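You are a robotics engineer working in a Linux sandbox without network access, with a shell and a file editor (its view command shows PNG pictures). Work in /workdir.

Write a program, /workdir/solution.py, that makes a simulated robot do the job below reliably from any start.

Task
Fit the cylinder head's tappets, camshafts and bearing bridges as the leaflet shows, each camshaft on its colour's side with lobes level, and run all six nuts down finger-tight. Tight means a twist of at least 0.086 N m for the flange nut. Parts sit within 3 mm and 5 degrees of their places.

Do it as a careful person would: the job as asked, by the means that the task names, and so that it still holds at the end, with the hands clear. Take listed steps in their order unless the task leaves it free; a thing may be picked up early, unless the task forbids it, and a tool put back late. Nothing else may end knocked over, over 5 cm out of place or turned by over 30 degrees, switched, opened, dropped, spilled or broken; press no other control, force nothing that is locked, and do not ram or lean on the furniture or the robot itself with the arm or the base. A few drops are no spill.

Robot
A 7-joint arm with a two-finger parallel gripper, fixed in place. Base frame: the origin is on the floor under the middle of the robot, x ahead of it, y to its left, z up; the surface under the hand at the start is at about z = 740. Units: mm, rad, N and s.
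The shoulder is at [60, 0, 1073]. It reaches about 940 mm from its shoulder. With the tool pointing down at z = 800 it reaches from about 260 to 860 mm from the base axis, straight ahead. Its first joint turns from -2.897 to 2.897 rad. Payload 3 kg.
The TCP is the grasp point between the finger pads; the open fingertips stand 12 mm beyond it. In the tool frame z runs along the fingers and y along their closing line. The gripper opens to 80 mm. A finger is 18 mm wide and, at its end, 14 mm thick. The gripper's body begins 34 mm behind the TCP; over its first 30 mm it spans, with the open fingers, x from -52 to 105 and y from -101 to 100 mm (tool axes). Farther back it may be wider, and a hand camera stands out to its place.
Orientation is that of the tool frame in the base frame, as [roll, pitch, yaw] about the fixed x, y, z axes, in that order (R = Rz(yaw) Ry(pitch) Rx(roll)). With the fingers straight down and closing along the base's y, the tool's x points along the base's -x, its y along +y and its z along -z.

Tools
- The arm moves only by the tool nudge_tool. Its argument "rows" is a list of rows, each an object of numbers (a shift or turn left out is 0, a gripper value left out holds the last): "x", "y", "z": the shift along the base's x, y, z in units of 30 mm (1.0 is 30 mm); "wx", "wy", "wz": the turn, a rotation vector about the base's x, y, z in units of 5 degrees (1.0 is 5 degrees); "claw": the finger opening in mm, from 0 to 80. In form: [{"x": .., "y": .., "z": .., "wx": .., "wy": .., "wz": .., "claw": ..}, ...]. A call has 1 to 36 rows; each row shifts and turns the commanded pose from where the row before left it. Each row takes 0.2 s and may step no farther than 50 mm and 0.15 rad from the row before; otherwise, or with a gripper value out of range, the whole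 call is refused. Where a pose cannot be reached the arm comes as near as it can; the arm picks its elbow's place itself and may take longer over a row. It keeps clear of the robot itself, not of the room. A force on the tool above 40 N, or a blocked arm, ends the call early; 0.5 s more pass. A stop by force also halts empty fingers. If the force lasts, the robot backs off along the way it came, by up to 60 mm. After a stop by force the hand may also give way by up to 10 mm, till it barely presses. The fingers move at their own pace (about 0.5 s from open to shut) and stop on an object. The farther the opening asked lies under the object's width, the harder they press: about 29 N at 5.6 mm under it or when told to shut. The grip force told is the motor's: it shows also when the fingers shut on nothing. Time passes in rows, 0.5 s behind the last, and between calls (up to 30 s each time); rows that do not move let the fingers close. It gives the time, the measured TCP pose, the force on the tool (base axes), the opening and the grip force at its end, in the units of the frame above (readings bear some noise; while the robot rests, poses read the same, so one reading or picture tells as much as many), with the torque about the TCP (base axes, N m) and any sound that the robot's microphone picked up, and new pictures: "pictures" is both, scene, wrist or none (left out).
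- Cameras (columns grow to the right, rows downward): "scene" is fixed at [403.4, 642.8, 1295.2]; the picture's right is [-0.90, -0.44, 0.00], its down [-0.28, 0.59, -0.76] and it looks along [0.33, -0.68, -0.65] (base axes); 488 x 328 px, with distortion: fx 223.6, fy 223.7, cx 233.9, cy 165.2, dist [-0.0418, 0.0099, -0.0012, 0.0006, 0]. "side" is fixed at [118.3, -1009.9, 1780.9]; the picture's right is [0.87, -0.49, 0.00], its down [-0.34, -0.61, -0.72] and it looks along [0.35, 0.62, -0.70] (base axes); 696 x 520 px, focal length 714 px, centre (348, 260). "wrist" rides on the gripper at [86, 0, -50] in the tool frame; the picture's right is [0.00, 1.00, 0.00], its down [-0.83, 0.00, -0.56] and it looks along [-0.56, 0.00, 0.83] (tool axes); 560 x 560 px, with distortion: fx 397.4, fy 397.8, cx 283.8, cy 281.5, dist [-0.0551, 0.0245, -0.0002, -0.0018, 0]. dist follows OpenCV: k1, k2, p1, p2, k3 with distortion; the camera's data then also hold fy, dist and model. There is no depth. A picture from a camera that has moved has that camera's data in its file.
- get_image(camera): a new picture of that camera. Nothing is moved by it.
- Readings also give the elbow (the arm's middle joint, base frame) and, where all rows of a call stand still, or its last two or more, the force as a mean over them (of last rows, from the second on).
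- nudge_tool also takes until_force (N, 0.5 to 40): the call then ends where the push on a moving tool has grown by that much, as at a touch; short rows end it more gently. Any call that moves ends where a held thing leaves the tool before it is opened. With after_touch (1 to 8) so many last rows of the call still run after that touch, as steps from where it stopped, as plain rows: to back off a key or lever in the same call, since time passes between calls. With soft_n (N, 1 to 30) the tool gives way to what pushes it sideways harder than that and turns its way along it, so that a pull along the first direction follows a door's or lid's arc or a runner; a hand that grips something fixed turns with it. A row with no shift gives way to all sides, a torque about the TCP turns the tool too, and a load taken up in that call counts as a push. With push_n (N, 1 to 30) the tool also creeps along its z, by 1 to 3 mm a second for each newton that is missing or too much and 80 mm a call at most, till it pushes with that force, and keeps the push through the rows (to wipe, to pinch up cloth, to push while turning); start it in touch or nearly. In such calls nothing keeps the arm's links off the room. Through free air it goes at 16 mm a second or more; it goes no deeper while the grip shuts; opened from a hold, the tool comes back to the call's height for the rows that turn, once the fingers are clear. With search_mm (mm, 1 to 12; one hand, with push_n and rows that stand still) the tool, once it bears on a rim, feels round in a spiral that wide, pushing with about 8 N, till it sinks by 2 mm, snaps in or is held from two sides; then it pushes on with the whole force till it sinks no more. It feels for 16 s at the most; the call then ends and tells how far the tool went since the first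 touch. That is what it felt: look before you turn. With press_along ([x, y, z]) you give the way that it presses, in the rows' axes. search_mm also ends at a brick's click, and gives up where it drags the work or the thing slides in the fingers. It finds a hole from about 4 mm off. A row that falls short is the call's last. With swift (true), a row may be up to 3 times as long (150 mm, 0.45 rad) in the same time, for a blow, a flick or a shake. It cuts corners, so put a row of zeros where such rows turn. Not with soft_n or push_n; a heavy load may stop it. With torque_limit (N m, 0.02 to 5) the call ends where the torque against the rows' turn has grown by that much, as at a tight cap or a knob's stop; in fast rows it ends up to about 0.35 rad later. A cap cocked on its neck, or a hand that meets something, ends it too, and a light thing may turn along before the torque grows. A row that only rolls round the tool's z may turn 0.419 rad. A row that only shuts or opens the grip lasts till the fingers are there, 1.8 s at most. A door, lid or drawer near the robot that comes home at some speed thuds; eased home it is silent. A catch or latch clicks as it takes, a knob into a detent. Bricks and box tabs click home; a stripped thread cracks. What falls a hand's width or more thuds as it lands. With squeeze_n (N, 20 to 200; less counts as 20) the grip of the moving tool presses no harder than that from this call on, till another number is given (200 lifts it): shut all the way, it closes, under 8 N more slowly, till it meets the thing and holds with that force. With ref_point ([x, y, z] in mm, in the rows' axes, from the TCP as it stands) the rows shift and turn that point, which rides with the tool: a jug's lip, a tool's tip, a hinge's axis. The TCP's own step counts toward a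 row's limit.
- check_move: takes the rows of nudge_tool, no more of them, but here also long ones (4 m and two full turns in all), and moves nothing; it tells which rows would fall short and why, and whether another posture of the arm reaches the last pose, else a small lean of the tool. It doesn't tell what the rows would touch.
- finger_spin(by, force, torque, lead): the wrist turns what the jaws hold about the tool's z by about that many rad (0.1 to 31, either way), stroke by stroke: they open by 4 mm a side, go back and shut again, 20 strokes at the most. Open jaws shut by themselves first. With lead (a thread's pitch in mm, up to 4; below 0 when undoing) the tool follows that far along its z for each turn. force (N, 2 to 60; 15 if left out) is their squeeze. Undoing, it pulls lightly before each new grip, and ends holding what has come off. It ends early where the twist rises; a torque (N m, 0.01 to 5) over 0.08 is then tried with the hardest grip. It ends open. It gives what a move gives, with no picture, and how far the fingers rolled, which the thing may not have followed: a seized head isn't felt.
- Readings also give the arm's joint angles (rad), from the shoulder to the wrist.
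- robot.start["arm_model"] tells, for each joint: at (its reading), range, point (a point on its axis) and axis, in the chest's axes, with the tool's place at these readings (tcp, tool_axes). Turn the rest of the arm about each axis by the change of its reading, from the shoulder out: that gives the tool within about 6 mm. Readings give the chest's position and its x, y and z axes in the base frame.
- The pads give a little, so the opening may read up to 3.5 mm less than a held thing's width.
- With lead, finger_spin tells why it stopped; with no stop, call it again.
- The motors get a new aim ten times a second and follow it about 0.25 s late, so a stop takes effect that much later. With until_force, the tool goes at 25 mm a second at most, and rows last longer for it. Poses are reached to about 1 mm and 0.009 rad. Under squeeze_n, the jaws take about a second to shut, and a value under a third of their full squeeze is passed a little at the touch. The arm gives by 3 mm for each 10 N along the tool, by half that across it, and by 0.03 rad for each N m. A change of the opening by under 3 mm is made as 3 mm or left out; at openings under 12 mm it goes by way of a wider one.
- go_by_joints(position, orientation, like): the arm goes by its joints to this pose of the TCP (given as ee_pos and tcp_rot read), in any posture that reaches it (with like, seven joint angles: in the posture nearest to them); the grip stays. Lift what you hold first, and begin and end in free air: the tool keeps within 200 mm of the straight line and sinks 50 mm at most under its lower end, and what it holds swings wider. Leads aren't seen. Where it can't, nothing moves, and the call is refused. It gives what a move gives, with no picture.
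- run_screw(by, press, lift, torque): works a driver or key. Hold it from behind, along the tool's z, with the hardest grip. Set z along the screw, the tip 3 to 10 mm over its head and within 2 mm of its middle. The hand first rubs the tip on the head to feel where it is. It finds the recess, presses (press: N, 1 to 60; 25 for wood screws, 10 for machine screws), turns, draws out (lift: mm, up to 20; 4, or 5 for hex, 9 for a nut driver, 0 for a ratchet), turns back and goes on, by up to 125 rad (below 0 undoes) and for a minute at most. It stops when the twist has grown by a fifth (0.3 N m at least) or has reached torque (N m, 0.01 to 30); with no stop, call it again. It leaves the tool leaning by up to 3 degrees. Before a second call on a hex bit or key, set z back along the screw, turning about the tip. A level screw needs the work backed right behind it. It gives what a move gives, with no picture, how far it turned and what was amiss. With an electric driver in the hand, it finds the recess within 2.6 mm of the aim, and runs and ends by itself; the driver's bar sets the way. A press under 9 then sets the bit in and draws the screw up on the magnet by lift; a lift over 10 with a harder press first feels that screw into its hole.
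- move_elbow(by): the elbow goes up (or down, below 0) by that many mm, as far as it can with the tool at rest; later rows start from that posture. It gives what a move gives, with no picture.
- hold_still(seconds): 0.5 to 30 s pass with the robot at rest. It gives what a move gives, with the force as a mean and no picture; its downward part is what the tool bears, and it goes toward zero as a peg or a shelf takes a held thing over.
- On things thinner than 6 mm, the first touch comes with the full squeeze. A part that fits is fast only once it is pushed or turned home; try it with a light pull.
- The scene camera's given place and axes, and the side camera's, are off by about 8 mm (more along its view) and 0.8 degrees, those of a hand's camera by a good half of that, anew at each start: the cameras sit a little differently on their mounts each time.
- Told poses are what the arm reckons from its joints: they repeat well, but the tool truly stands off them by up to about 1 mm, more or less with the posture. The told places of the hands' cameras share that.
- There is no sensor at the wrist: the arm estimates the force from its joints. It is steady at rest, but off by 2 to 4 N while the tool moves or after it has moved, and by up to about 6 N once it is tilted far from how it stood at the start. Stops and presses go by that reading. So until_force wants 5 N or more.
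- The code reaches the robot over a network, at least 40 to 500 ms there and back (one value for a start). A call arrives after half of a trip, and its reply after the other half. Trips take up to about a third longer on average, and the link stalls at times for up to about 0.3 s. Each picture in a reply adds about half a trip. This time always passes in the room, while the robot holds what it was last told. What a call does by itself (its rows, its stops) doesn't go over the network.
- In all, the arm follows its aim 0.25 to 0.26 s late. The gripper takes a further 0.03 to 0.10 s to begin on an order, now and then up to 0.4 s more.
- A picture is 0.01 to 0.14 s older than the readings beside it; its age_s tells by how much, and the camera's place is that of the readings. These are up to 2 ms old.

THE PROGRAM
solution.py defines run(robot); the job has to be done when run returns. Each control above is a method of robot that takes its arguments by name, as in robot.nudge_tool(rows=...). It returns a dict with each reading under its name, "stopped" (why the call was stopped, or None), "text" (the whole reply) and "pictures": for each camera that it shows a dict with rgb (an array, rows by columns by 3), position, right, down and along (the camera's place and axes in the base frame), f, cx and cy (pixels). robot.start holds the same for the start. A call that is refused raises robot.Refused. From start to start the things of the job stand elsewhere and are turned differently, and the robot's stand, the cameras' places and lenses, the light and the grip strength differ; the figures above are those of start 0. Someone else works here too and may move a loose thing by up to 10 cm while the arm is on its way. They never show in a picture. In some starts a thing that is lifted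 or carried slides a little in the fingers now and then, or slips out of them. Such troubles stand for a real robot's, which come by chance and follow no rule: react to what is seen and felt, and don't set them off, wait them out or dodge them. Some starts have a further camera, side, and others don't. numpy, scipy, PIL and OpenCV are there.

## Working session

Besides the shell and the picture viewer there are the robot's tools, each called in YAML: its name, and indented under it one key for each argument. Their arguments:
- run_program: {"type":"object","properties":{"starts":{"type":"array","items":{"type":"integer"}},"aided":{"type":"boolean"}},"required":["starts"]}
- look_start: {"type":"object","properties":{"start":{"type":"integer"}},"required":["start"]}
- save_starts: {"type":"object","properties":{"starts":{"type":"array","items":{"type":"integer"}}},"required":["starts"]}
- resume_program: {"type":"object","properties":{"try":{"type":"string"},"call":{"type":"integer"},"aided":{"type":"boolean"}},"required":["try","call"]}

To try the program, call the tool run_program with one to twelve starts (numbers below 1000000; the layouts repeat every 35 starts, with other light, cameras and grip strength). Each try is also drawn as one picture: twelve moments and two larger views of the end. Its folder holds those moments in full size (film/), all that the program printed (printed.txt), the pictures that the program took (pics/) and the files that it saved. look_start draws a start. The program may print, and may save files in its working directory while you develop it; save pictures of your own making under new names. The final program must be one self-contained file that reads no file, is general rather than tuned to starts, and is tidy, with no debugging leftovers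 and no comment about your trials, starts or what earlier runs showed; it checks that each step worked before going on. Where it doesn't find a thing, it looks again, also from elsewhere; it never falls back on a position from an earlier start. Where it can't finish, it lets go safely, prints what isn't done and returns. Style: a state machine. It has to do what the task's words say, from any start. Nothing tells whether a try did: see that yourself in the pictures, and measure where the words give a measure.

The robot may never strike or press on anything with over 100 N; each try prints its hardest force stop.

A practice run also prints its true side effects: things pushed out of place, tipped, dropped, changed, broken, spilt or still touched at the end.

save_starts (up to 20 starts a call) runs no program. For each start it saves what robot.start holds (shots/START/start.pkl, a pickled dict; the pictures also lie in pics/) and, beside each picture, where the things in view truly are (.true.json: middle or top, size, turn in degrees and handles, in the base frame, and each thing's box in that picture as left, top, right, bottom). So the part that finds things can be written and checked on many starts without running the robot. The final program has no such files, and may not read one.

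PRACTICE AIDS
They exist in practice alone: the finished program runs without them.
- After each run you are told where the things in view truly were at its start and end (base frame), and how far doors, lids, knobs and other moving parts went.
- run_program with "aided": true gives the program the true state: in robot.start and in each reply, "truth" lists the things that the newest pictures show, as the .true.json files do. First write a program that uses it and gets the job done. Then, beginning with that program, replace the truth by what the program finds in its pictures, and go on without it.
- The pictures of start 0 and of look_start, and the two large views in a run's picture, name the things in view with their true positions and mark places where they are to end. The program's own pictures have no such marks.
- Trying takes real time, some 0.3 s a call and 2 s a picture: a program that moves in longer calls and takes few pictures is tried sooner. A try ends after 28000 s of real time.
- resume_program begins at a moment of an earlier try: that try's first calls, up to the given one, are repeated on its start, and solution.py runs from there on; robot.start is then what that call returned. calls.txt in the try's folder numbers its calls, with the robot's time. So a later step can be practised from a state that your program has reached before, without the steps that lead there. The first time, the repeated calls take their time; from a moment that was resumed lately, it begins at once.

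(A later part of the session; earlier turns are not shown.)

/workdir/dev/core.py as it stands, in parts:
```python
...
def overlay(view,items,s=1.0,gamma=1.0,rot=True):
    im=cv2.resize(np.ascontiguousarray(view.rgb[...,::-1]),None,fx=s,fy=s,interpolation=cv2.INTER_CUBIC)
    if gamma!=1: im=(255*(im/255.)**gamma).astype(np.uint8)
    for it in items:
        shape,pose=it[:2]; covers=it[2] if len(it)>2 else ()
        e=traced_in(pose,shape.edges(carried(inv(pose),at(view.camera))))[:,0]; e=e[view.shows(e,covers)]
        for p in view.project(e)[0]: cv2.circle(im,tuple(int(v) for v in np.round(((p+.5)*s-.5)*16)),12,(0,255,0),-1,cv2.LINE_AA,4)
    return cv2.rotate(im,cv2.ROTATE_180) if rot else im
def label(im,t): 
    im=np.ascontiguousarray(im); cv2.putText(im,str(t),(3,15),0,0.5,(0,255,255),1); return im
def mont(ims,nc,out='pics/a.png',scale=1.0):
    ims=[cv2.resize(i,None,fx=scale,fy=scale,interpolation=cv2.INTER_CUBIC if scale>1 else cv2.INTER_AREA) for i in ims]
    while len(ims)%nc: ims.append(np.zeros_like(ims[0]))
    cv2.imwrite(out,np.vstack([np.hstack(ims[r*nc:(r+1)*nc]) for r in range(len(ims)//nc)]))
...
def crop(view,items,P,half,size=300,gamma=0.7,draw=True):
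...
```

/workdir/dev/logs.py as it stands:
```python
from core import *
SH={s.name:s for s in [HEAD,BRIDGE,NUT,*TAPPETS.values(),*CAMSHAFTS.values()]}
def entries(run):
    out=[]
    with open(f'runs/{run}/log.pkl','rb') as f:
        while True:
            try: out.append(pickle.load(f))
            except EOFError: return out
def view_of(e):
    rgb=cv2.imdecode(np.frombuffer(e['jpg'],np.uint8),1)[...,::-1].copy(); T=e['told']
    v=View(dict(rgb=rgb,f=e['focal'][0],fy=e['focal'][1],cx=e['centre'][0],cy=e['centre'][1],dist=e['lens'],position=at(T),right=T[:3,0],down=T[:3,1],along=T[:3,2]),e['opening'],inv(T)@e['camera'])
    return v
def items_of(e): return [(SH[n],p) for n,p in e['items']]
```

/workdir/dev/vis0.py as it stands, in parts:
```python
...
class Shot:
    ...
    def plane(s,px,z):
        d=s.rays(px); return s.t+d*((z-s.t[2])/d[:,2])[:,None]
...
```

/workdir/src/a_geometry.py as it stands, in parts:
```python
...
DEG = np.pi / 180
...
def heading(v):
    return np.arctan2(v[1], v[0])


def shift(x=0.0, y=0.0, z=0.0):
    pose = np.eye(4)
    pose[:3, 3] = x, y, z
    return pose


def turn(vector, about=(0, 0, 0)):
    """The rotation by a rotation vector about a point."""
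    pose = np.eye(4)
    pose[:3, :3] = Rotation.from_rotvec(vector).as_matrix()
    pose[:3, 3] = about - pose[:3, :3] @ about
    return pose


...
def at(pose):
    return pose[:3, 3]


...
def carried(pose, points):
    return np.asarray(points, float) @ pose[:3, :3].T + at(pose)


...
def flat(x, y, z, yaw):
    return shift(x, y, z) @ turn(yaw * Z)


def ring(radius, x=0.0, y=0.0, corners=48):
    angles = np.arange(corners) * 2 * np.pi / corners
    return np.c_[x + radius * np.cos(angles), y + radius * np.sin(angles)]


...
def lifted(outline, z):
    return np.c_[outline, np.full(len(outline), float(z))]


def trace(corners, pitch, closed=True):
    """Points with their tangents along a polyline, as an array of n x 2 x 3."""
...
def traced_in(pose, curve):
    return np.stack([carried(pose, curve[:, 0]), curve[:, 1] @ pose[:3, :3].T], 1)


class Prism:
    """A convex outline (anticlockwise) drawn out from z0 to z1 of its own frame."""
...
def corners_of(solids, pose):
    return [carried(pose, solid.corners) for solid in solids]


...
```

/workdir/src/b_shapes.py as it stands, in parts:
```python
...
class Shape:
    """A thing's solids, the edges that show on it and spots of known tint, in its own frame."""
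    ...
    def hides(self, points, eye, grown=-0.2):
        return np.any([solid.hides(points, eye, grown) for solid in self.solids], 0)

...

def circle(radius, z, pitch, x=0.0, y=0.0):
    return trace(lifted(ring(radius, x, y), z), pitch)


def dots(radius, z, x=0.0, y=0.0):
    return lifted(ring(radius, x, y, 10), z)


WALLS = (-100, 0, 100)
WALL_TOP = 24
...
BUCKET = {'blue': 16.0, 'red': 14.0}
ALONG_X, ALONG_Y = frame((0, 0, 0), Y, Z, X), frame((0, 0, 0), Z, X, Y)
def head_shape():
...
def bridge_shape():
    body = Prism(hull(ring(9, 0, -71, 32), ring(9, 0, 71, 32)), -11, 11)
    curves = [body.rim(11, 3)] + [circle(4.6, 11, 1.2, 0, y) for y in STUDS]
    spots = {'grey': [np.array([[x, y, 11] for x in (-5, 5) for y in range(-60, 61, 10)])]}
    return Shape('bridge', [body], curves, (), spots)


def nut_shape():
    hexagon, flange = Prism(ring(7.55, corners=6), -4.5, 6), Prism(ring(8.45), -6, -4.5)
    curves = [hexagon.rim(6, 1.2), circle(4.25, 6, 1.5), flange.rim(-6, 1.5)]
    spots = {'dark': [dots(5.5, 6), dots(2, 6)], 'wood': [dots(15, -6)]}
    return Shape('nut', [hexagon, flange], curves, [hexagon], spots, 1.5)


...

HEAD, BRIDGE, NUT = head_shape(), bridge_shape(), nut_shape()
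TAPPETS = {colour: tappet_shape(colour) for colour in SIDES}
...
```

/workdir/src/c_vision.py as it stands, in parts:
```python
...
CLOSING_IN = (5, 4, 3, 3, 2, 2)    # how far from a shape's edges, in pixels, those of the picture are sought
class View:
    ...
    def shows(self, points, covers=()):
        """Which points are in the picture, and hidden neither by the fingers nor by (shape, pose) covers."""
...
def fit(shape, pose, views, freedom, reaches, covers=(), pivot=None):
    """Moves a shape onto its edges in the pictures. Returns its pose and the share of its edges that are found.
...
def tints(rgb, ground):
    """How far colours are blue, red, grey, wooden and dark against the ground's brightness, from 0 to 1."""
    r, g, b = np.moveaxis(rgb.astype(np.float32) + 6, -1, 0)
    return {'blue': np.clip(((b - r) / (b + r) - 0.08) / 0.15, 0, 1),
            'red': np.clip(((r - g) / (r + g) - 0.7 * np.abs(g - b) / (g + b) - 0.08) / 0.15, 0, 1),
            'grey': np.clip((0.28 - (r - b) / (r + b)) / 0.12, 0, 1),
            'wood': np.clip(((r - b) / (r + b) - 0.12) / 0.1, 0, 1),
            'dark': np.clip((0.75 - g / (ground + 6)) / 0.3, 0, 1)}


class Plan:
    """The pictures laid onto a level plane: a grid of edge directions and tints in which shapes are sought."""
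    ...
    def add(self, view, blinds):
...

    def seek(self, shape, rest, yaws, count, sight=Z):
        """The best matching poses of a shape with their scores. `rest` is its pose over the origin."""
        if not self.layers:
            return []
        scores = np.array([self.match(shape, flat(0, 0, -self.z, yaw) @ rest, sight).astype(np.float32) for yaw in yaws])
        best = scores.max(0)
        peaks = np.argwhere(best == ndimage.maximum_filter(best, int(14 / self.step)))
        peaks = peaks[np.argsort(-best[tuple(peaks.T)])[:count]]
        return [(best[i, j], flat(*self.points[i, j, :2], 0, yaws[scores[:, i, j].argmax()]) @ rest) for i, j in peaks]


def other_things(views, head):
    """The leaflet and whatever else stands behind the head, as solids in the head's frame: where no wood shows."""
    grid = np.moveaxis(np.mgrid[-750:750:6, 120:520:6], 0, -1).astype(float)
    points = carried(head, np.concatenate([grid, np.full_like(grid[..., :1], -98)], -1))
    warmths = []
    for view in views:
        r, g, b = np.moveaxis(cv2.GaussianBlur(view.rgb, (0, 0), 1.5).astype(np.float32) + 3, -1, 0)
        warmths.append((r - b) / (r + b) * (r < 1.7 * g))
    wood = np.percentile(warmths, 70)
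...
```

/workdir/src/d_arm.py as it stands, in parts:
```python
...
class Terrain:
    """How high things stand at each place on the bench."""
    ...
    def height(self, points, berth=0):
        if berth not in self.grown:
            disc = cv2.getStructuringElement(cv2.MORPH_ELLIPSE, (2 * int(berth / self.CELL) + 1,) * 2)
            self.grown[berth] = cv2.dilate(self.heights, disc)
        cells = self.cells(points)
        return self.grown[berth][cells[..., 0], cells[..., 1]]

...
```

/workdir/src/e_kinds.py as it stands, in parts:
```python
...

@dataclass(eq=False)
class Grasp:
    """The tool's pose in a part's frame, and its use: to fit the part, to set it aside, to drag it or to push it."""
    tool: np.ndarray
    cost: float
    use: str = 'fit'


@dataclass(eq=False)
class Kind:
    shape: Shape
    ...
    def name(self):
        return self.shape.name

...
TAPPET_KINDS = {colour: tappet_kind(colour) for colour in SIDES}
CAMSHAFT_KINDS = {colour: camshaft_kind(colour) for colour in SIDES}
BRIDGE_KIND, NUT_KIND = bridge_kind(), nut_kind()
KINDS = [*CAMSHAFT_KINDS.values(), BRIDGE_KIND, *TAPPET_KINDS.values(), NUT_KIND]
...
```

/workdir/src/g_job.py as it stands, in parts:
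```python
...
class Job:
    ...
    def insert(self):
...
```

```bash
cd /workdir && for r in runs/00[4-9]_* runs/010_*; do [ -f $r/notes.txt ] && echo $r $(grep -c ' grip ' $r/notes.txt) $(grep -E 'move |LOST' $r/notes.txt | grep -B1 LOST | sed 's/stopped in.*one//' | cut -c1-48 | tr '\n' ' '); done; python3 - <<'E'
import sys; sys.path.insert(0,'dev')
from logs import *
ims=[]
for run in ('011_start1','011_start2','011_start5'):
    E=entries(run); print(run,[(i,e['tag'][0]+e.get('kind',e.get('thing',{}).get('name',''))[:6]) for i,e in enumerate(E) if e['tag'] in('close',) or 'cam' in e.get('kind','')])
    for i,e in enumerate(E):
        if 'cam' in e.get('kind',''): ims.append(label(cv2.resize(overlay(view_of(e),[],gamma=0.8),None,fx=0.62,fy=0.62,interpolation=cv2.INTER_AREA),f'{run} {i}'))
mont(ims,4)
E
```

```text
runs/009_start0 16 136 move blue tappet [-145. 128. -87.] fit c1. 146 LOST [703. 43.9 795. ] -- 280 move bridge [-209.9 -83.2 -89. ] fit c10.4 298 LOST [474.8 121.3 838.4]
runs/009_start13 14 351 move bridge [-388.2 -113. -89. ] fit c1.4 362 LOST [460.6 288.4 792.2]
runs/010_start35 8 197 move red tappet [-280. 147.5 -87. ] fit c 209 LOST [673.4 46.5 911.8]
runs/010_start49 14
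runs/010_start63 19
runs/010_start65 13 164 move red tappet [-373.9 1.2 -87. ] fit c 177 LOST [344.2 412.6 813.4]
011_start1 [(36, 'dblue c'), (37, 'dblue c'), (40, 'dred ca'), (41, 'dred ca'), (95, 'cwide b'), (96, 'cwide b'), (97, 'cwide b'), (98, 'cwide b'), (99, 'cwide b'), (100, 'cwide b'), (101, 'cwide b'), (102, 'cwide b'), (103, 'cred ex'), (104, 'cred ex'), (105, 'cnarrow'), (106, 'cnarrow'), (107, 'cbearin'), (108, 'cbearin')]
011_start2 [(46, 'dblue c'), (47, 'dblue c'), (50, 'dred ca'), (51, 'dred ca'), (99, 'cblue i'), (100, 'cblue i'), (101, 'cwide b'), (102, 'cwide b'), (103, 'cred ex'), (104, 'cred ex'), (105, 'cnarrow'), (106, 'cnarrow'), (107, 'cnarrow'), (108, 'cnarrow'), (109, 'cnarrow'), (110, 'cnarrow')]
011_start5 [(42, 'dblue c'), (43, 'dblue c'), (46, 'dred ca'), (47, 'dred ca'), (99, 'cred ex'), (100, 'cred ex'), (101, 'cnarrow'), (102, 'cnarrow'), (103, 'cnarrow'), (104, 'cnarrow'), (105, 'cflange'), (106, 'cflange')]
```

View /workdir/pics/a.png

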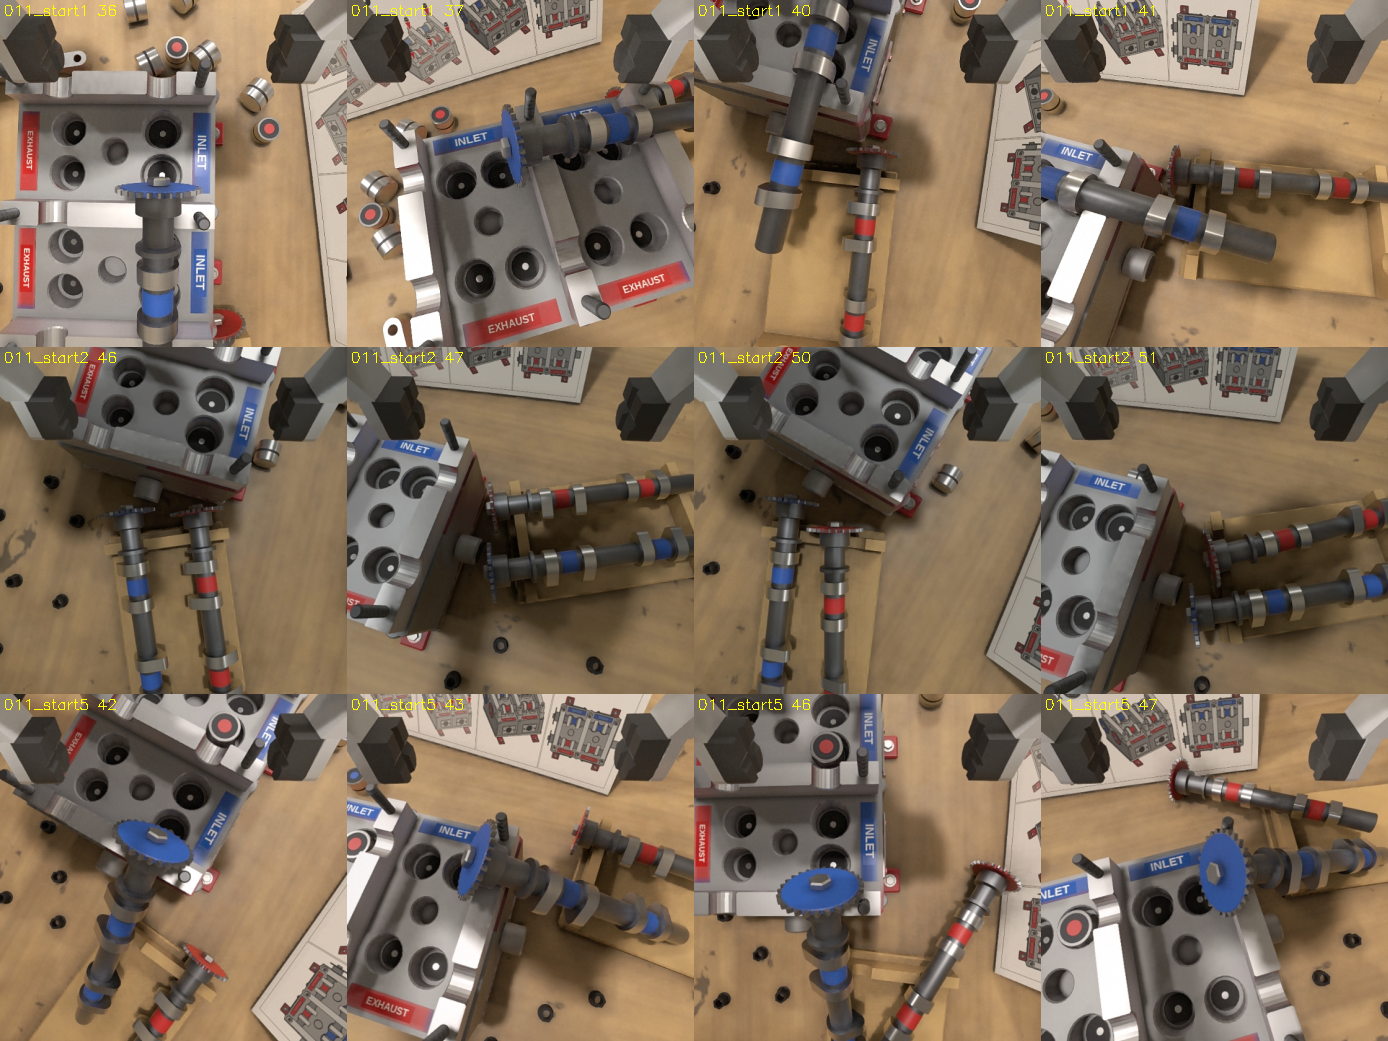

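```bash
cd /workdir && python3 - <<'E'
import sys; sys.path.insert(0,'dev')
from logs import *
ims=[]
for run,idx in (('011_start1',(95,96,97,99,101,105,106,107)),('011_start2',(101,102,105,107,108,109,110)),('011_start5',(101,103,104,105,106))):
    E=entries(run)
    for i in idx:
        e=E[i]; t=e['thing']; v=view_of(e)
        ims.append(label(crop(v,[],t['centre'],50 if 'nut' in t['name'] else 200 if 'bri' in t['name'] else 75,270,draw=False),f"{run[-1]} {i} {t['name'][:6]} {t['tilt']}"))
mont(ims,5)
E
```

```text
(no output)
```

View /workdir/pics/a.png

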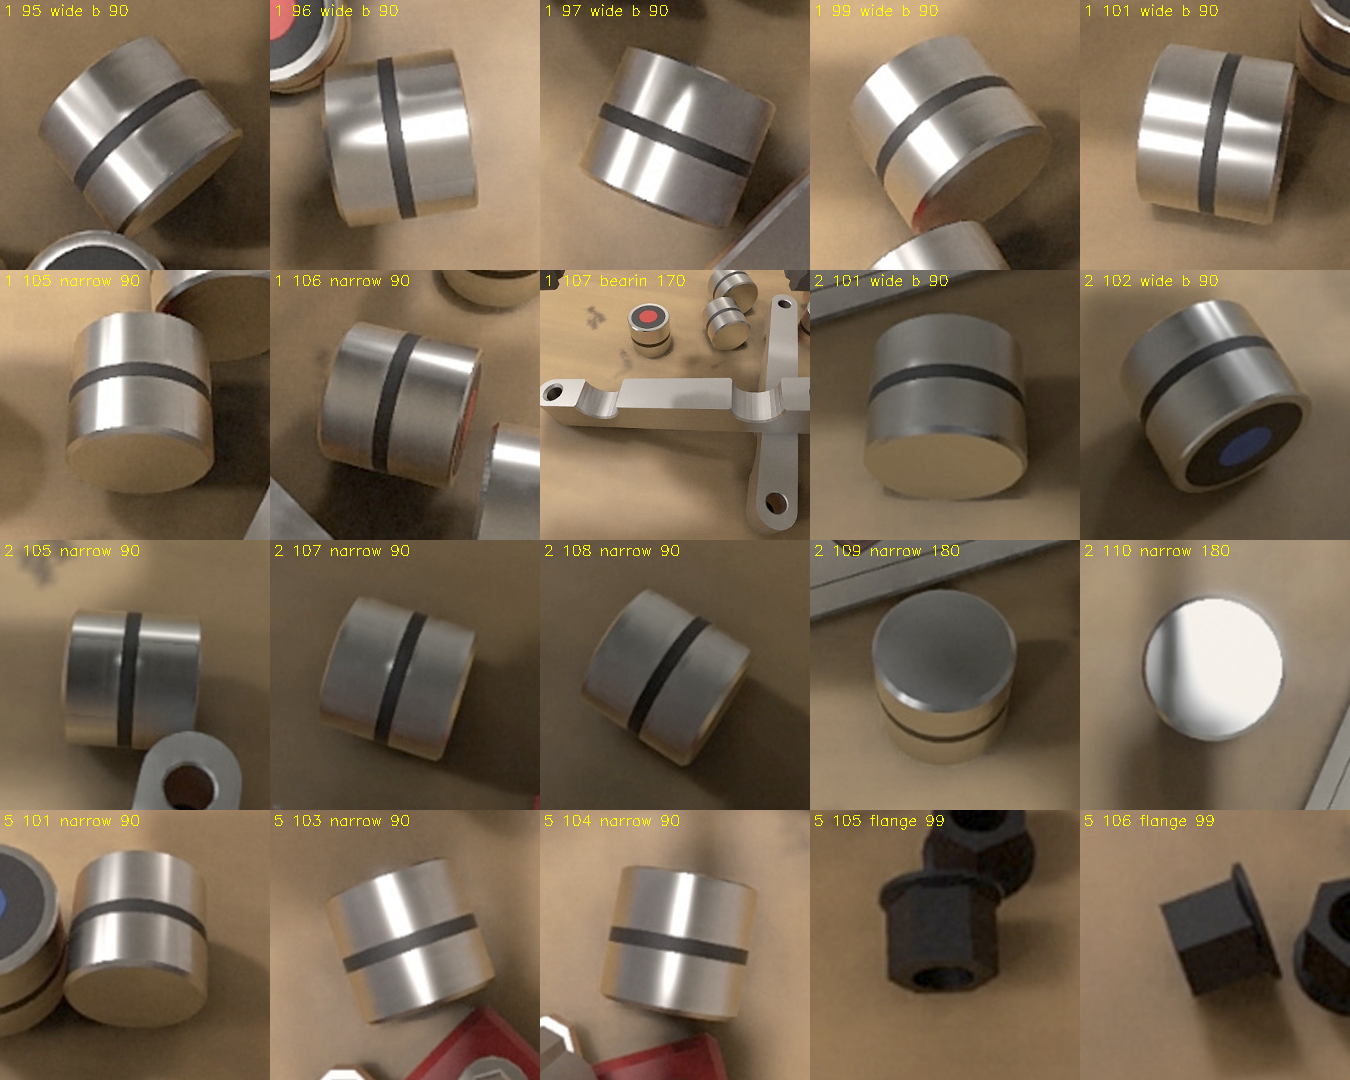

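```bash
cd /workdir && cat > dev/t_rim.py <<'E'
from logs import *
import glob
def shp(colour,rims):
    radius = BUCKET[colour]; body = Prism(ring(radius), -13, 13)
    curves = [circle(6, 13.3, 1.5), circle(radius - 2.7, 13.3, 1.8), circle(radius, -2, 3), circle(radius, 1.6, 3)]+[circle(radius,z,3) for z in rims]
    return Shape(colour + ' tappet', [body], curves, [body], {}, 3)
res={}
for run in ('009_start0','009_start13','010_start35','010_start63','010_start65'):
    for e in entries(run):
        if e['tag'] in('peek','held') and 'tappet' in e['items'][0][0]:
            v=view_of(e); p=e['items'][0][1]; c=e['items'][0][0].split()[0]
            for rims in ((),(-12.3,),(-12.3,12.3),(-12.8,12.8)):
                q,ql=fit(shp(c,rims),p,[v],(2,2,1,0.02,0.02,0),CLOSING_IN)
                res.setdefault((e['tag'],rims),[]).append([ql,norm(at(q)-at(p))])
for k,r in res.items(): r=np.array(r); print(k,len(r),np.percentile(r[:,0],(0,10,50)),np.percentile(r[:,1],(50,100)))
E
python3 dev/t_rim.py
```

```text
('peek', ()) 45 [0.01 0.77 0.86] [0.1  0.48]
('peek', (-12.3,)) 45 [0.01 0.69 0.78] [0.14 0.51]
('peek', (-12.3, 12.3)) 45 [0.01 0.7  0.77] [0.2  0.49]
('peek', (-12.8, 12.8)) 45 [0.01 0.69 0.77] [0.16 0.4 ]
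('held', ()) 151 [0.38 0.74 0.84] [0.07 1.27]
('held', (-12.3,)) 151 [0.35 0.72 0.81] [0.33 1.3 ]
('held', (-12.3, 12.3)) 151 [0.33 0.68 0.78] [0.33 1.3 ]
('held', (-12.8, 12.8)) 151 [0.36 0.67 0.78] [0.35 2.5 ]
```

```bash
cd /workdir && python3 - <<'E'
p='src/b_shapes.py'; s=open(p).read()
s=s.replace("""    curves = [circle(6, 13.3, 1.5), circle(radius - 2.7, 13.3, 1.8), circle(radius, -2, 3), circle(radius, 1.6, 3)]
""","""    curves = [circle(6, 13.3, 1.5), circle(radius - 2.7, 13.3, 1.8)] + [circle(radius, z, 3) for z in (-12.3, -2, 1.6, 12.3)]
""")
s=s.replace("""def nut_shape():""",'''def band_shape(colour):
    """One of the two coloured bands of a camshaft."""
    shaft = Prism(ring(11), -13, 13, ALONG_X)
    curves = [traced_in(ALONG_X, circle(11.1, x, 2)) for x in (-8, 8)]
    return Shape('band', [shaft], curves, [shaft], {colour: [carried(ALONG_X, dots(11.2, x)) for x in (-4, 4)]})


def eye_shape():
    """The top of one of the two ends of a bridge, round its hole."""
    end = np.r_[[(-9, 14)], ring(9, 0, -2, 16)[8:], [(9, -2), (9, 14)]]
    curves = [trace(lifted(end, 0), 2, False), circle(4.6, 0, 1.5)]
    spots = {'grey': [np.array([[x, y, 0] for x in (-5, 5) for y in (8, 13)])]}
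    return Shape('eye', [Prism(end, -22, 0)], curves, (), spots)


def nut_shape():''')
open(p,'w').write(s)

p='src/c_vision.py'; s=open(p).read()
s=s.replace('''def other_things(views, head):''','''def sweep(shape, stances, places, views, step, covers):
    """Tries a small shape in each stance at each place. Returns the best matching poses, the best first."""
    scores, seen = np.zeros((len(stances), len(places)), np.float32), np.zeros(len(places))
    tiles = np.unique(places // 90, axis=0, return_inverse=True)[1].ravel()
    for view in views:
        shown = view.shows(places + 12 * Z, covers)
        if not shown.any():
            continue
        seen += shown
        middle = places[shown].mean(0)
        plan = Plan([view], middle, 40 + min(400, 1.3 * np.abs(places[shown] - middle).max()), step)
        for tile in np.unique(tiles[shown]) if plan.layers else ():
            chosen = shown & (tiles == tile)
            scores[:, chosen] += [plan.match_at(shape, stance, places[chosen]) for stance in stances]
    best, found = scores.max(0) / (seen + 0.5), []
    while len(found) < 40 and best.max() > 0:
        peak = best.argmax()
        found.append(shift(*places[peak]) @ stances[scores[:, peak].argmax()])
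        best[norm(places - places[peak], axis=1) < 0.6 * shape.radius] = 0
    return found


def other_things(views, head):''')
s=s.replace('''    def seek(self, shape, rest, yaws, count, sight=Z):''','''    def match_at(self, shape, stance, places):
        """How well a shape in a stance matches at places off the plane. The plan has to be of one picture."""
        sight = self.eye - places.mean(0)
        eye, origins = carried(inv(stance), sight), (places - self.eye).astype(np.float32)

        def behind(layer, points):
            x, y, z = (origins[:, i, None] + points[:, i].astype(np.float32) for i in range(3))
            scale = np.float32((self.z - self.eye[2]) / self.step) / np.minimum(z, -1)
            rows, columns = (np.clip(run * scale + np.float32(start), 0, len(self.seen) - 1).astype(np.int32)
                             for run, start in zip((x, y), (self.eye[:2] - self.origin) / self.step + 0.5))
            return self.layers[layer][rows, columns]

        edges = traced_in(stance, shape.edges(eye))
        tangents = edges[:, 1] - edges[:, 1, 2:] * sight / sight[2]
        score = (behind('edge', edges[:, 0]) @ -np.exp(-2j * heading(tangents.T))).real / len(edges)
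        for tint, spots in shape.spots.items():
            spots = np.concatenate(spots)
            spots = carried(stance, spots[~shape.hides(spots, eye)])
            if len(spots):
                score += 0.5 * (behind(tint, spots).mean(1) - 0.5) / len(shape.spots)
        return score

    def seek(self, shape, rest, yaws, count, sight=Z):''')
open(p,'w').write(s)
E
cat > dev/t_sw.py <<'E'
from logs import *
def kind_of(n): return TAPPET_KINDS['blue' if 'wide' in n else 'red'] if 'tappet' in n else CAMSHAFT_KINDS[n.split()[0]] if 'cam' in n else BRIDGE_KIND if 'bridge' in n else NUT_KIND
def stances(kind):
    if kind is NUT_KIND:
        return [flat(0,0,6,a*DEG) for a in (0,20,40)]+[flat(0,0,6,a*DEG)@turn(np.pi*Y) for a in (0,30)]+[flat(0,0,7.4,a*DEG)@turn(99*DEG*Y)@turn(30*DEG*Z) for a in range(0,360,24)]
    r=kind.width/2
    return [shift(z=13),shift(z=13)@turn(np.pi*Y)]+[flat(0,0,r,a*DEG)@turn(90*DEG*Y) for a in range(0,360,15)]
for run in sys.argv[1:]:
    E=entries(run)
    for i,e in enumerate(E[:-1]):
        if e['tag']=='drop' and E[i+1]['tag']=='drop' and ('tappet' in e['kind'] or 'nut' in e['kind']):
            kind={k.name:k for k in KINDS}[e['kind']]; views=[view_of(e),view_of(E[i+1])]; head=e['head']; t0=time.time()
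            T=Terrain(corners_of(HEAD.solids,head)); g=np.mgrid[-170:170:2,-170:170:2,0:1].reshape(3,-1).T+e['spot']
            pl=np.unique(np.concatenate([np.c_[g[:,:2],T.height(g,b)] for b in (0,8)]),axis=0)
            found=sweep(kind.shape,stances(kind),pl,views,kind.step,[(HEAD,head)]); t1=time.time()
            res=[]
            for n,p in enumerate(found[:25]):
                q,ql=fit(kind.shape,p,views,(2,2,2,0.1,0.1,0.1*(kind is NUT_KIND)),(4,3,3,2,2),[(HEAD,head)])
                res.append((ql,n,q))
            truth={tuple(t['centre']):t for t in e['truth']+E[i+1]['truth']}
            out=[]; used=set()
            for c,t in truth.items():
                if kind_of(t['name']) is kind and np.abs(np.array(c)-e['spot'])[:2].max()<160:
                    m=[r for r in res if norm(at(r[2])-c)<7]
                    for r in m: used.add(r[1])
                    if t['tilt']>10 or c[2]>760 or not m:
                        if m: ql,n,q=max(m,key=lambda r:r[0]); out.append(f"[t{t['tilt']} z{c[2]:.0f}: #{n} q{ql:.2f} d{norm(at(q)-c):.1f} t{np.arccos(np.clip(q[2,2],-1,1))/DEG:.0f}]")
                        else: out.append(f"[t{t['tilt']} z{c[2]:.0f} MISS {carried(inv(head),c)[:2].round()}]")
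            false=sorted([r for r in res if r[1] not in used],key=lambda r:-r[0])[:3]
            def what(q):
                m=[t['name'][:3] for c,t in truth.items() if norm(at(q)-c)<14]; return m[0] if m else ''
            print(run[-1],i,kind.name[:3],f'{t1-t0:.0f}+{time.time()-t1:.0f}s',' '.join(out),'| false',' '.join(f'{r[0]:.2f}{what(r[2])}' for r in false),flush=True)
E
(python3 dev/t_sw.py 011_start1 011_start3 > /tmp/a.txt &  python3 dev/t_sw.py 011_start2 011_start5 > /tmp/b.txt; wait); cat /tmp/a.txt /tmp/b.txt
```

```text
1 13 blu 10+1s [t90 z756: #6 q0.25 d6.1 t175] | false 0.51nar 0.39nar 0.35
1 17 blu 9+1s [t90 z756 MISS [-156.  103.]] [t90 z756 MISS [-255.   62.]] | false 0.54nar 0.43 0.42nar
1 21 blu 8+1s [t90 z756 MISS [-156.  103.]] [t90 z756: #7 q0.28 d4.5 t177] [t90 z756: #24 q0.79 d1.2 t90] | false 0.49nar 0.48nar 0.37nar
1 25 blu 10+1s [t90 z756: #9 q0.42 d6.6 t175] [t90 z756 MISS [-166.   20.]] [t90 z756 MISS [-255.   62.]] [t90 z756 MISS [-130.  152.]] | false 0.60 0.58nar 0.43
1 29 red 10+1s [t90 z754: #16 q0.38 d2.0 t178] | false 0.51wid 0.43 0.39
1 56 nut 8+1s  | false 0.80 0.78 0.69
1 60 nut 6+1s  | false 0.85 0.71 0.65
1 64 nut 7+1s [t0 z758 MISS [219.  20.]] | false 0.77 0.55 0.51
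1 69 nut 5+1s  | false 0.85 0.75 0.62
1 73 nut 7+1s  | false 0.76 0.75 0.64
1 77 nut 8+1s [t0 z758 MISS [219.  20.]] | false 0.87 0.78 0.66fla
3 13 blu 12+1s [t90 z756: #23 q0.22 d3.5 t179] | false 0.37 0.36nar 0.36
3 17 blu 9+1s [t90 z756 MISS [-133.   -4.]] [t180 z753: #5 q0.43 d0.8 t177] | false 0.49nar 0.49nar 0.36nar
3 21 blu 10+1s [t90 z756 MISS [-133.   -4.]] [t180 z753: #3 q0.41 d2.4 t176] [t180 z753: #10 q0.37 d2.9 t176] | false 0.55nar 0.43 0.42
3 25 blu 10+1s [t90 z756 MISS [-133.   -4.]] [t180 z753: #2 q0.52 d1.1 t172] [t90 z756: #11 q0.35 d5.3 t175] | false 0.63wid 0.51nar 0.47
3 29 red 8+1s  | false 0.47wid 0.46wid 0.45
3 33 red 9+1s [t0 z835 MISS [-67.  39.]] | false 0.78nar 0.45 0.45
3 37 red 10+1s [t90 z754: #24 q0.28 d1.6 t179] | false 0.46wid 0.42 0.38
3 63 nut 7+1s  | false 0.87 0.84 0.78
3 69 nut 7+1s  | false 0.76 0.75 0.69
3 73 nut 5+1s  | false 0.84 0.83 0.73
3 77 nut 7+1s  | false 0.74 0.73 0.70
2 13 blu 10+1s  | false 0.83wid 0.80wid 0.60
2 17 blu 11+1s  | false 0.53nar 0.50nar 0.32nar
2 21 blu 11+1s  | false 0.45nar 0.37 0.31
2 25 blu 12+1s [t90 z756: #14 q0.54 d2.1 t91] | false 0.45nar 0.36 0.36nar
2 29 red 8+1s  | false 0.61wid 0.58 0.55wid
2 34 red 9+1s [t180 z753: #5 q0.35 d1.7 t174] | false 0.45wid 0.43wid 0.37
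2 38 red 9+1s  | false 0.45 0.40 0.40wid
2 42 red 11+1s [t90 z754: #13 q0.62 d2.1 t93] | false 0.56wid 0.49wid 0.47
2 57 nut 7+1s  | false 0.89 0.78 0.73
2 62 nut 8+0s  | false 0.75 0.62 0.53
2 67 nut 9+1s [t0 z828 MISS [35. 37.]] | false 0.84 0.71 0.69
2 74 nut 7+1s [t0 z828 MISS [35. 37.]] | false 0.84 0.58 0.54
2 81 nut 7+1s [t0 z828 MISS [35. 37.]] [t0 z746 MISS [148. -63.]] | false 0.73 0.57 0.47
5 13 blu 10+1s  | false 0.47nar 0.43nar 0.41nar
5 17 blu 9+1s  | false 0.64 0.51 0.44nar
5 22 blu 10+1s  | false 0.52 0.48 0.47
5 26 red 11+1s [t90 z754 MISS [-157.   12.]] | false 0.44 0.40 0.36wid
5 30 red 9+1s [t90 z754 MISS [-224.   54.]] [t90 z754 MISS [-168.    9.]] | false 0.47 0.44bea 0.44bea
5 34 red 9+1s [t90 z754: #14 q0.32 d2.4 t179] [t90 z754: #8 q0.36 d1.8 t91] | false 0.53wid 0.40 0.34wid
5 38 red 9+1s [t0 z835 MISS [-30.  37.]] [t90 z754 MISS [-168.    9.]] | false 0.43 0.38 0.38
5 64 nut 3+0s  | false 0.89 0.79 0.79
5 68 nut 2+0s  | false 0.69 0.64 0.64
5 72 nut 2+0s  | false 0.64 0.63 0.57
5 79 nut 2+0s  | false 0.72 0.66 0.60
```

```bash
cd /workdir && cat > dev/t_x.py <<'E'
import sys; sys.argv=sys.argv[:1]
from t_sw import *
E=entries('011_start1'); i=17; e=E[i]; views=[view_of(e),view_of(E[i+1])]; kind=TAPPET_KINDS['blue']
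ims=[]
for t in e['truth']:
    if 'wide' in t['name'] and t['tilt']>80:
        c=np.array(t['centre']); print(t)
        for v in views:
            pl=Plan([v],(*c[:2],740),150,1.5); S=stances(kind); g=np.mgrid[-6:7:2,-6:7:2,0:1].reshape(3,-1).T+[*c[:2],740]
            sc=np.array([pl.match_at(kind.shape,s,g) for s in S]); print(sc.max(1).round(2))
            k=2+sc[2:].max(1).argmax(); p=shift(*g[sc[k].argmax()])@S[k]
            ims.append(crop(v,[(kind.shape,p)],c,40,300))
            ed=np.abs(pl.layers['edge']); cc=((pl.eye[:2]+(c[:2]-pl.eye[:2])*(740-pl.eye[2])/(756-pl.eye[2])-pl.origin)/1.5).astype(int)
            ims.append(cv2.cvtColor(cv2.resize((ed[cc[0]-25:cc[0]+25,cc[1]-25:cc[1]+25]*255).astype(np.uint8),(300,300),interpolation=0),cv2.COLOR_GRAY2BGR))
mont(ims,4)
E
python3 dev/t_x.py
```

```text
{'name': 'wide bucket tappet', 'centre': [439.0, 518.0, 756.0], 'size': [32.0, 32.0, 26.0], 'yaw': -3.0, 'tilt': 90, 'foot_top_z': [737.0, 775.0]}
[ 0.16  0.31  0.01  0.02  0.21  0.08  0.12  0.29  0.31  0.22  0.15  0.11  0.1   0.14  0.16  0.21 -0.01  0.04 -0.01  0.06  0.08  0.02 -0.02 -0.03 -0.06 -0.06]
[ 0.16  0.33  0.19  0.12  0.11  0.13  0.19  0.34  0.42  0.28  0.22  0.15  0.07  0.25  0.16  0.01 -0.09 -0.07 -0.07  0.04  0.11  0.03 -0.01 -0.1  -0.12 -0.11]
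{'name': 'wide bucket tappet', 'centre': [340.0, 559.0, 756.0], 'size': [32.0, 32.0, 26.0], 'yaw': 0.0, 'tilt': 90, 'foot_top_z': [739.0, 773.0]}
[ 0.3   0.48 -0.02  0.02  0.11  0.23  0.24  0.38  0.5   0.33  0.24  0.2   0.2   0.15  0.11  0.14  0.17  0.17  0.07  0.03  0.12  0.05  0.03  0.03 -0.02 -0.06]
[ 0.1   0.5   0.02  0.06  0.15  0.15  0.21  0.3   0.32  0.21  0.23  0.22  0.14  0.1   0.09  0.09 -0.06 -0.09 -0.08 -0.    0.04  0.03  0.04  0.01 -0.04 -0.04]
```

View /workdir/pics/a.png

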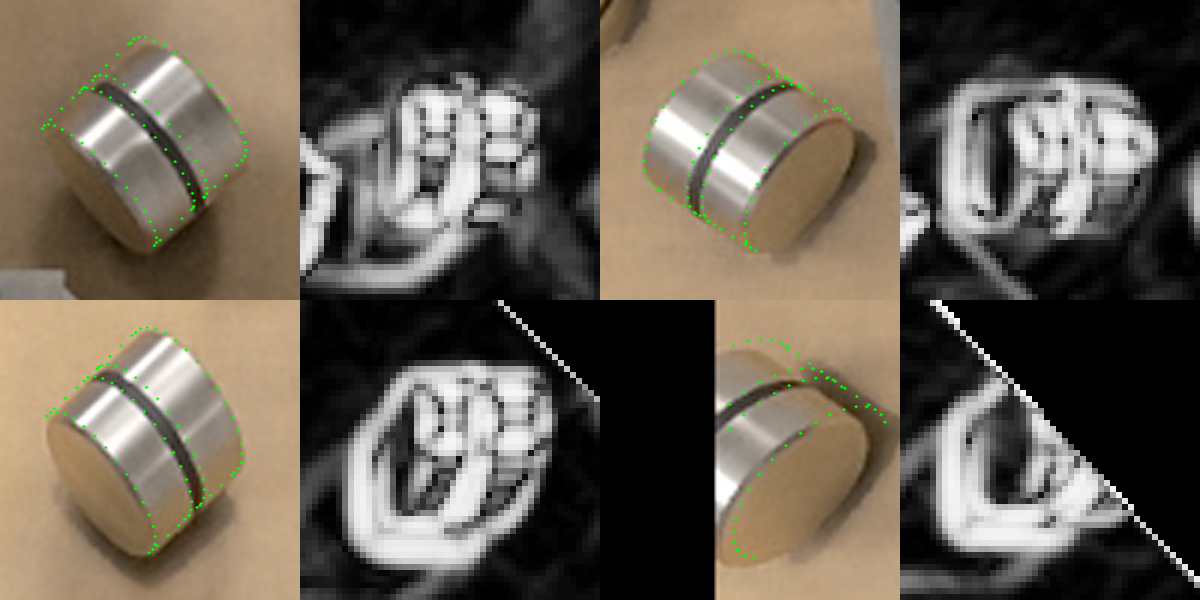

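```bash
cd /workdir && python3 - <<'E'
p='src/b_shapes.py'; s=open(p).read()
s=s.replace("[circle(radius, z, 3) for z in (-12.3, -2, 1.6, 12.3)]","[circle(radius, z, 3) for z in (-2, 1.6)]\n    curves += [circle(radius - 0.15, z, 3) for z in (-12.85, 12.85)]")
s=s.replace("return Shape('band', [shaft], curves, [shaft], {colour: [carried(ALONG_X, dots(11.2, x)) for x in (-4, 4)]})","return Shape('band', [shaft], curves, [shaft])").replace("def band_shape(colour):","def band_shape():")
s=s.replace("""    spots = {'grey': [np.array([[x, y, 0] for x in (-5, 5) for y in (8, 13)])]}
    return Shape('eye', [Prism(end, -22, 0)], curves, (), spots)""","""    return Shape('eye', [Prism(end, -22, 0)], curves)""")
s=s.replace("HEAD, BRIDGE, NUT = head_shape(), bridge_shape(), nut_shape()","HEAD, BRIDGE, NUT, BAND, EYE = head_shape(), bridge_shape(), nut_shape(), band_shape(), eye_shape()")
s=s.replace('''def circle(radius, z''','''@dataclass(eq=False)
class Stance:
    """A way in which a shape may come to lie: its pose over its support, and spots of known tint on and round it."""
    shape: Shape
    pose: np.ndarray
    yaws: range
    spots: dict


def circle(radius, z''',1)
s=s.replace('''WALLS = (''','''def lattice(xs, ys, zs):
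    return np.array(list(product(xs, ys, zs)), float)


WALLS = (''',1)
open(p,'w').write(s)

p='src/c_vision.py'; s=open(p).read()
a=s.index("    def match_at("); b=s.index("    def seek(")
s=s[:a]+'''    def match_at(self, stance, yaw, places):
        """How well a shape in a stance matches at places off the plane. The plan has to be of one picture."""
        def behind(layer, points):
            x, y, z = (origins[:, i, None] + points[:, i].astype(np.float32) for i in range(3))
            scale = np.float32((self.z - self.eye[2]) / self.step) / np.minimum(z, -1)
            rows, columns = (np.clip(run * scale + np.float32(start), 0, len(self.seen) - 1).astype(np.int32)
                             for run, start in zip((x, y), (self.eye[:2] - self.origin) / self.step + 0.5))
            return self.layers[layer][rows, columns]

        origins, sight = (places - self.eye).astype(np.float32), self.eye - places.mean(0)
        pose = turn(yaw * Z) @ stance.pose
        edges = traced_in(pose, stance.shape.edges(carried(inv(pose), sight)))
        tangents = edges[:, 1] - edges[:, 1, 2:] * sight / sight[2]
        lines = (behind('edge', edges[:, 0]) @ -np.exp(-2j * heading(tangents.T))).real / max(1, len(edges))
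        return lines + np.prod([behind(tint, carried(turn(yaw * Z), spots)).mean(1) for tint, spots in stance.spots.items()], 0)

'''+s[b:]
a=s.index("def sweep("); b=s.index("def other_things(")
s=s[:a]+'''def sweep(stances, places, views, step, covers):
    """Tries small shapes in each of their stances and yaws at many places. Yields the best (score, pose) pairs of each."""
    tiles = np.unique(places // 100, axis=0, return_inverse=True)[1].ravel()
    batches, seen = [], np.zeros(len(places))
    for view in views:
        shown = view.shows(places + 12 * Z, covers)
        if shown.any():
            middle = places[shown].mean(0)
            plan = Plan([view], middle, 40 + min(400, 1.3 * np.abs(places[shown] - middle).max()), step)
            batches += [(plan, shown & (tiles == tile)) for tile in np.unique(tiles[shown]) if plan.layers]
            seen += shown
    for stance in stances:
        for yaw in np.array(stance.yaws) * DEG:
            scores = np.zeros(len(places))
            for plan, chosen in batches:
                scores[chosen] += plan.match_at(stance, yaw, places[chosen]) / (seen[chosen] + 0.3)
            for _ in range(5):
                place, score = places[scores.argmax()], scores.max()
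                scores[norm(places - place, axis=1) < 14] = 0
                if score > 0.3:
                    yield score, flat(*place, yaw) @ stance.pose


'''+s[b:]
s=s.replace("""            'dark': np.clip((0.75 - g / (ground + 6)) / 0.3, 0, 1)}""","""            'dark': np.clip((0.75 - g / (ground + 6)) / 0.3, 0, 1),
            'light': np.clip((g / (ground + 6) - 0.35) / 0.3, 0, 1)}""")
open(p,'w').write(s)
E
cat > dev/t_sw.py <<'E'
from logs import *
def kind_of(n): return TAPPET_KINDS['blue' if 'wide' in n else 'red'] if 'tappet' in n else CAMSHAFT_KINDS[n.split()[0]] if 'cam' in n else BRIDGE_KIND if 'bridge' in n else NUT_KIND
def stances(kind):
    if kind is NUT_KIND:
        spots={'dark':dots(5,7),'light':dots(15,3)}
        return [Stance(NUT,shift(z=6),range(0,60,20),spots),Stance(NUT,shift(z=6)@turn(np.pi*Y),range(0,60,30),spots),Stance(NUT,shift(z=7.4)@turn(99*DEG*Y)@turn(30*DEG*Z),range(0,360,30),spots)]
    r=kind.width/2; sh=kind.shape; c=kind.name.split()[0]
    sp={'dark':lattice([0],(-5,-2,2,5),[2*r-0.5]),'grey':lattice((-9,-5,5,9),(-5,0,5),[2*r-0.5]),'light':lattice((-6,6),(-5,0,5),[2*r-0.5])}
    return [Stance(sh,shift(z=13),[0],{c:dots(3.5,26)}),Stance(sh,shift(z=13)@turn(np.pi*Y),[0],{'grey':dots(r-5,26),'light':dots(6,26)})]+[Stance(sh,shift(z=r)@turn(a*DEG*Y),range(0,180,15),sp) for a in (90,-90)]
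if __name__=='__main__':
  for run in sys.argv[1:]:
    E=entries(run)
    for i,e in enumerate(E[:-1]):
        if e['tag']=='drop' and E[i+1]['tag']=='drop' and ('tappet' in e['kind'] or 'nut' in e['kind']):
            kind={k.name:k for k in KINDS}[e['kind']]; views=[view_of(e),view_of(E[i+1])]; head=e['head']; t0=time.time()
            truth={tuple(t['centre']):t for t in e['truth']+E[i+1]['truth']}
            want=[c for c,t in truth.items() if kind_of(t['name']) is kind and np.abs(np.array(c)-e['spot'])[:2].max()<160 and (t['tilt']>10 or c[2]>757)]
            if not want: continue
            T=Terrain(corners_of(HEAD.solids,head)); g=np.mgrid[-170:170:2,-170:170:2,0:1].reshape(3,-1).T+e['spot']
            pl=np.unique(np.concatenate([np.c_[g[:,:2],T.height(g,b)] for b in (0,8)]),axis=0)
            for c,t in truth.items():
                if c not in want and 'cam' not in t['name'] and 'bri' not in t['name']: pl=pl[norm(pl[:,:2]-c[:2],axis=1)>t['size'][0]*0.6]
            found=list(sweep(stances(kind),pl,views,kind.step,[(HEAD,head)])); t1=time.time()
            res=[]
            for sc,p in found:
                q,ql=fit(kind.shape,p,views,(2,2,2,0.1,0.1,0.1*(kind is NUT_KIND)),(4,3,2,2),[(HEAD,head)])
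                res.append((ql+sc,ql,sc,q))
            res.sort(key=lambda r:-r[0]); out=[]; used=set()
            for c in want:
                t=truth[c]; m=[r for r in res if norm(at(r[3])-c)<9]
                if m: _,ql,sc,q=m[0]; out.append(f"[t{t['tilt']} z{c[2]:.0f}: q{ql:.2f}+{sc:.2f} d{norm(at(q)-c):.1f} t{np.arccos(np.clip(q[2,2],-1,1))/DEG:.0f}]")
                else: out.append(f"[t{t['tilt']} z{c[2]:.0f} MISS {carried(inv(head),c)[:2].round()}]")
            false=[r for r in res if all(norm(at(r[3])-c)>20 for c in want)][:1]
            print(run[-1],i,kind.name[:3],f'{t1-t0:.0f}+{time.time()-t1:.0f}s',' '.join(out),'| false',' '.join(f'{r[1]:.2f}+{r[2]:.2f}{carried(inv(head),at(r[3])).round()}' for r in false),flush=True)
E
(python3 dev/t_sw.py 011_start1 011_start3 > /tmp/a.txt &  python3 dev/t_sw.py 011_start2 011_start5 > /tmp/b.txt; wait); cat /tmp/a.txt /tmp/b.txt
```

```text
1 13 blu 13+3s [t90 z756: q0.37+0.98 d2.7 t95] | false 0.39+0.99[-203.  259.  -87.]
1 17 blu 12+4s [t90 z756: q0.63+0.87 d0.9 t90] [t90 z756: q0.43+0.75 d3.2 t96] | false 0.28+1.05[-124.  225.  -87.]
1 21 blu 14+4s [t90 z756: q0.59+1.04 d1.5 t91] [t90 z756: q0.25+1.07 d3.4 t179] [t90 z756: q0.69+0.86 d1.2 t90] | false 0.18+1.14[-50.   3.  12.]
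1 25 blu 14+4s [t90 z756: q0.68+1.05 d1.5 t90] [t90 z756: q0.61+0.98 d1.2 t90] [t90 z756: q0.69+1.14 d1.4 t90] [t90 z756: q0.56+1.03 d2.1 t90] | false 0.39+1.03[-66.  74.  15.]
1 29 red 10+4s [t90 z754: q0.65+1.13 d0.5 t88] | false 0.28+0.93[-81. -67.  12.]
1 64 nut 6+3s [t0 z758 MISS [219.  20.]] | false 0.78+1.44[178. -60. -93.]
1 69 nut 5+2s [t0 z758 MISS [219.  20.]] | false 0.85+1.48[178. -61. -94.]
1 77 nut 7+3s [t0 z758: q0.23+1.04 d8.6 t99] | false 0.87+1.52[179. -61. -93.]
3 13 blu 10+5s [t90 z756: q0.44+1.03 d1.9 t92] | false 0.15+1.00[-53.   6.  11.]
3 17 blu 12+6s [t90 z756: q0.52+1.13 d1.7 t91] [t180 z753: q0.45+1.37 d0.8 t177] | false 0.45+0.79[-87.  72.  39.]
3 21 blu 7+3s [t90 z756: q0.45+0.85 d1.6 t92] [t180 z753: q0.41+1.43 d2.4 t176] [t180 z753: q0.42+1.31 d2.9 t176] | false 0.35+1.09[-82. 328. -86.]
3 25 blu 6+3s [t90 z756: q0.67+0.59 d4.5 t95] [t180 z753: q0.54+1.47 d0.6 t175] [t90 z756: q0.67+1.07 d1.3 t90] | false 0.28+1.09[-93. 326. -87.]
3 33 red 5+3s [t0 z835 MISS [-67.  39.]] | false 0.42+1.01[-36.  38.  12.]
3 37 red 5+3s [t90 z754: q0.41+1.21 d1.2 t93] | false 0.28+1.15[-116.  289.  -86.]
2 25 blu 12+4s [t90 z756: q0.53+1.04 d2.7 t90] | false 0.29+1.14[  8. 268. -85.]
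2 34 red 13+3s [t180 z753: q0.39+1.45 d1.8 t175] | false 0.29+1.15[-95. 256. -86.]
2 42 red 12+5s [t90 z754: q0.74+1.09 d1.9 t90] | false 0.53+0.79[-24. 270. -84.]
2 67 nut 10+3s [t0 z828 MISS [35. 37.]] | false 0.56+1.01[163.  41. -92.]
2 74 nut 6+3s [t0 z828 MISS [35. 37.]] | false 0.83+1.38[ 140. -128.  -92.]
2 81 nut 7+2s [t0 z828 MISS [35. 37.]] | false 0.72+1.24[-20. -78.   7.]
5 26 red 11+5s [t90 z754: q0.52+0.99 d0.7 t91] | false 0.30+1.07[-100.  -15.   37.]
5 30 red 11+5s [t90 z754: q0.65+0.94 d1.1 t89] [t90 z754: q0.43+0.91 d3.0 t90] | false 0.32+1.07[-173.  -16.  -87.]
5 34 red 11+5s [t90 z754: q0.48+1.18 d0.8 t91] [t90 z754: q0.58+1.27 d2.3 t93] | false 0.21+1.03[-327.  -31.  -89.]
5 38 red 13+4s [t0 z835 MISS [-30.  37.]] [t90 z754 MISS [-168.    9.]] | false 0.22+1.04[-3. 16. 37.]
```

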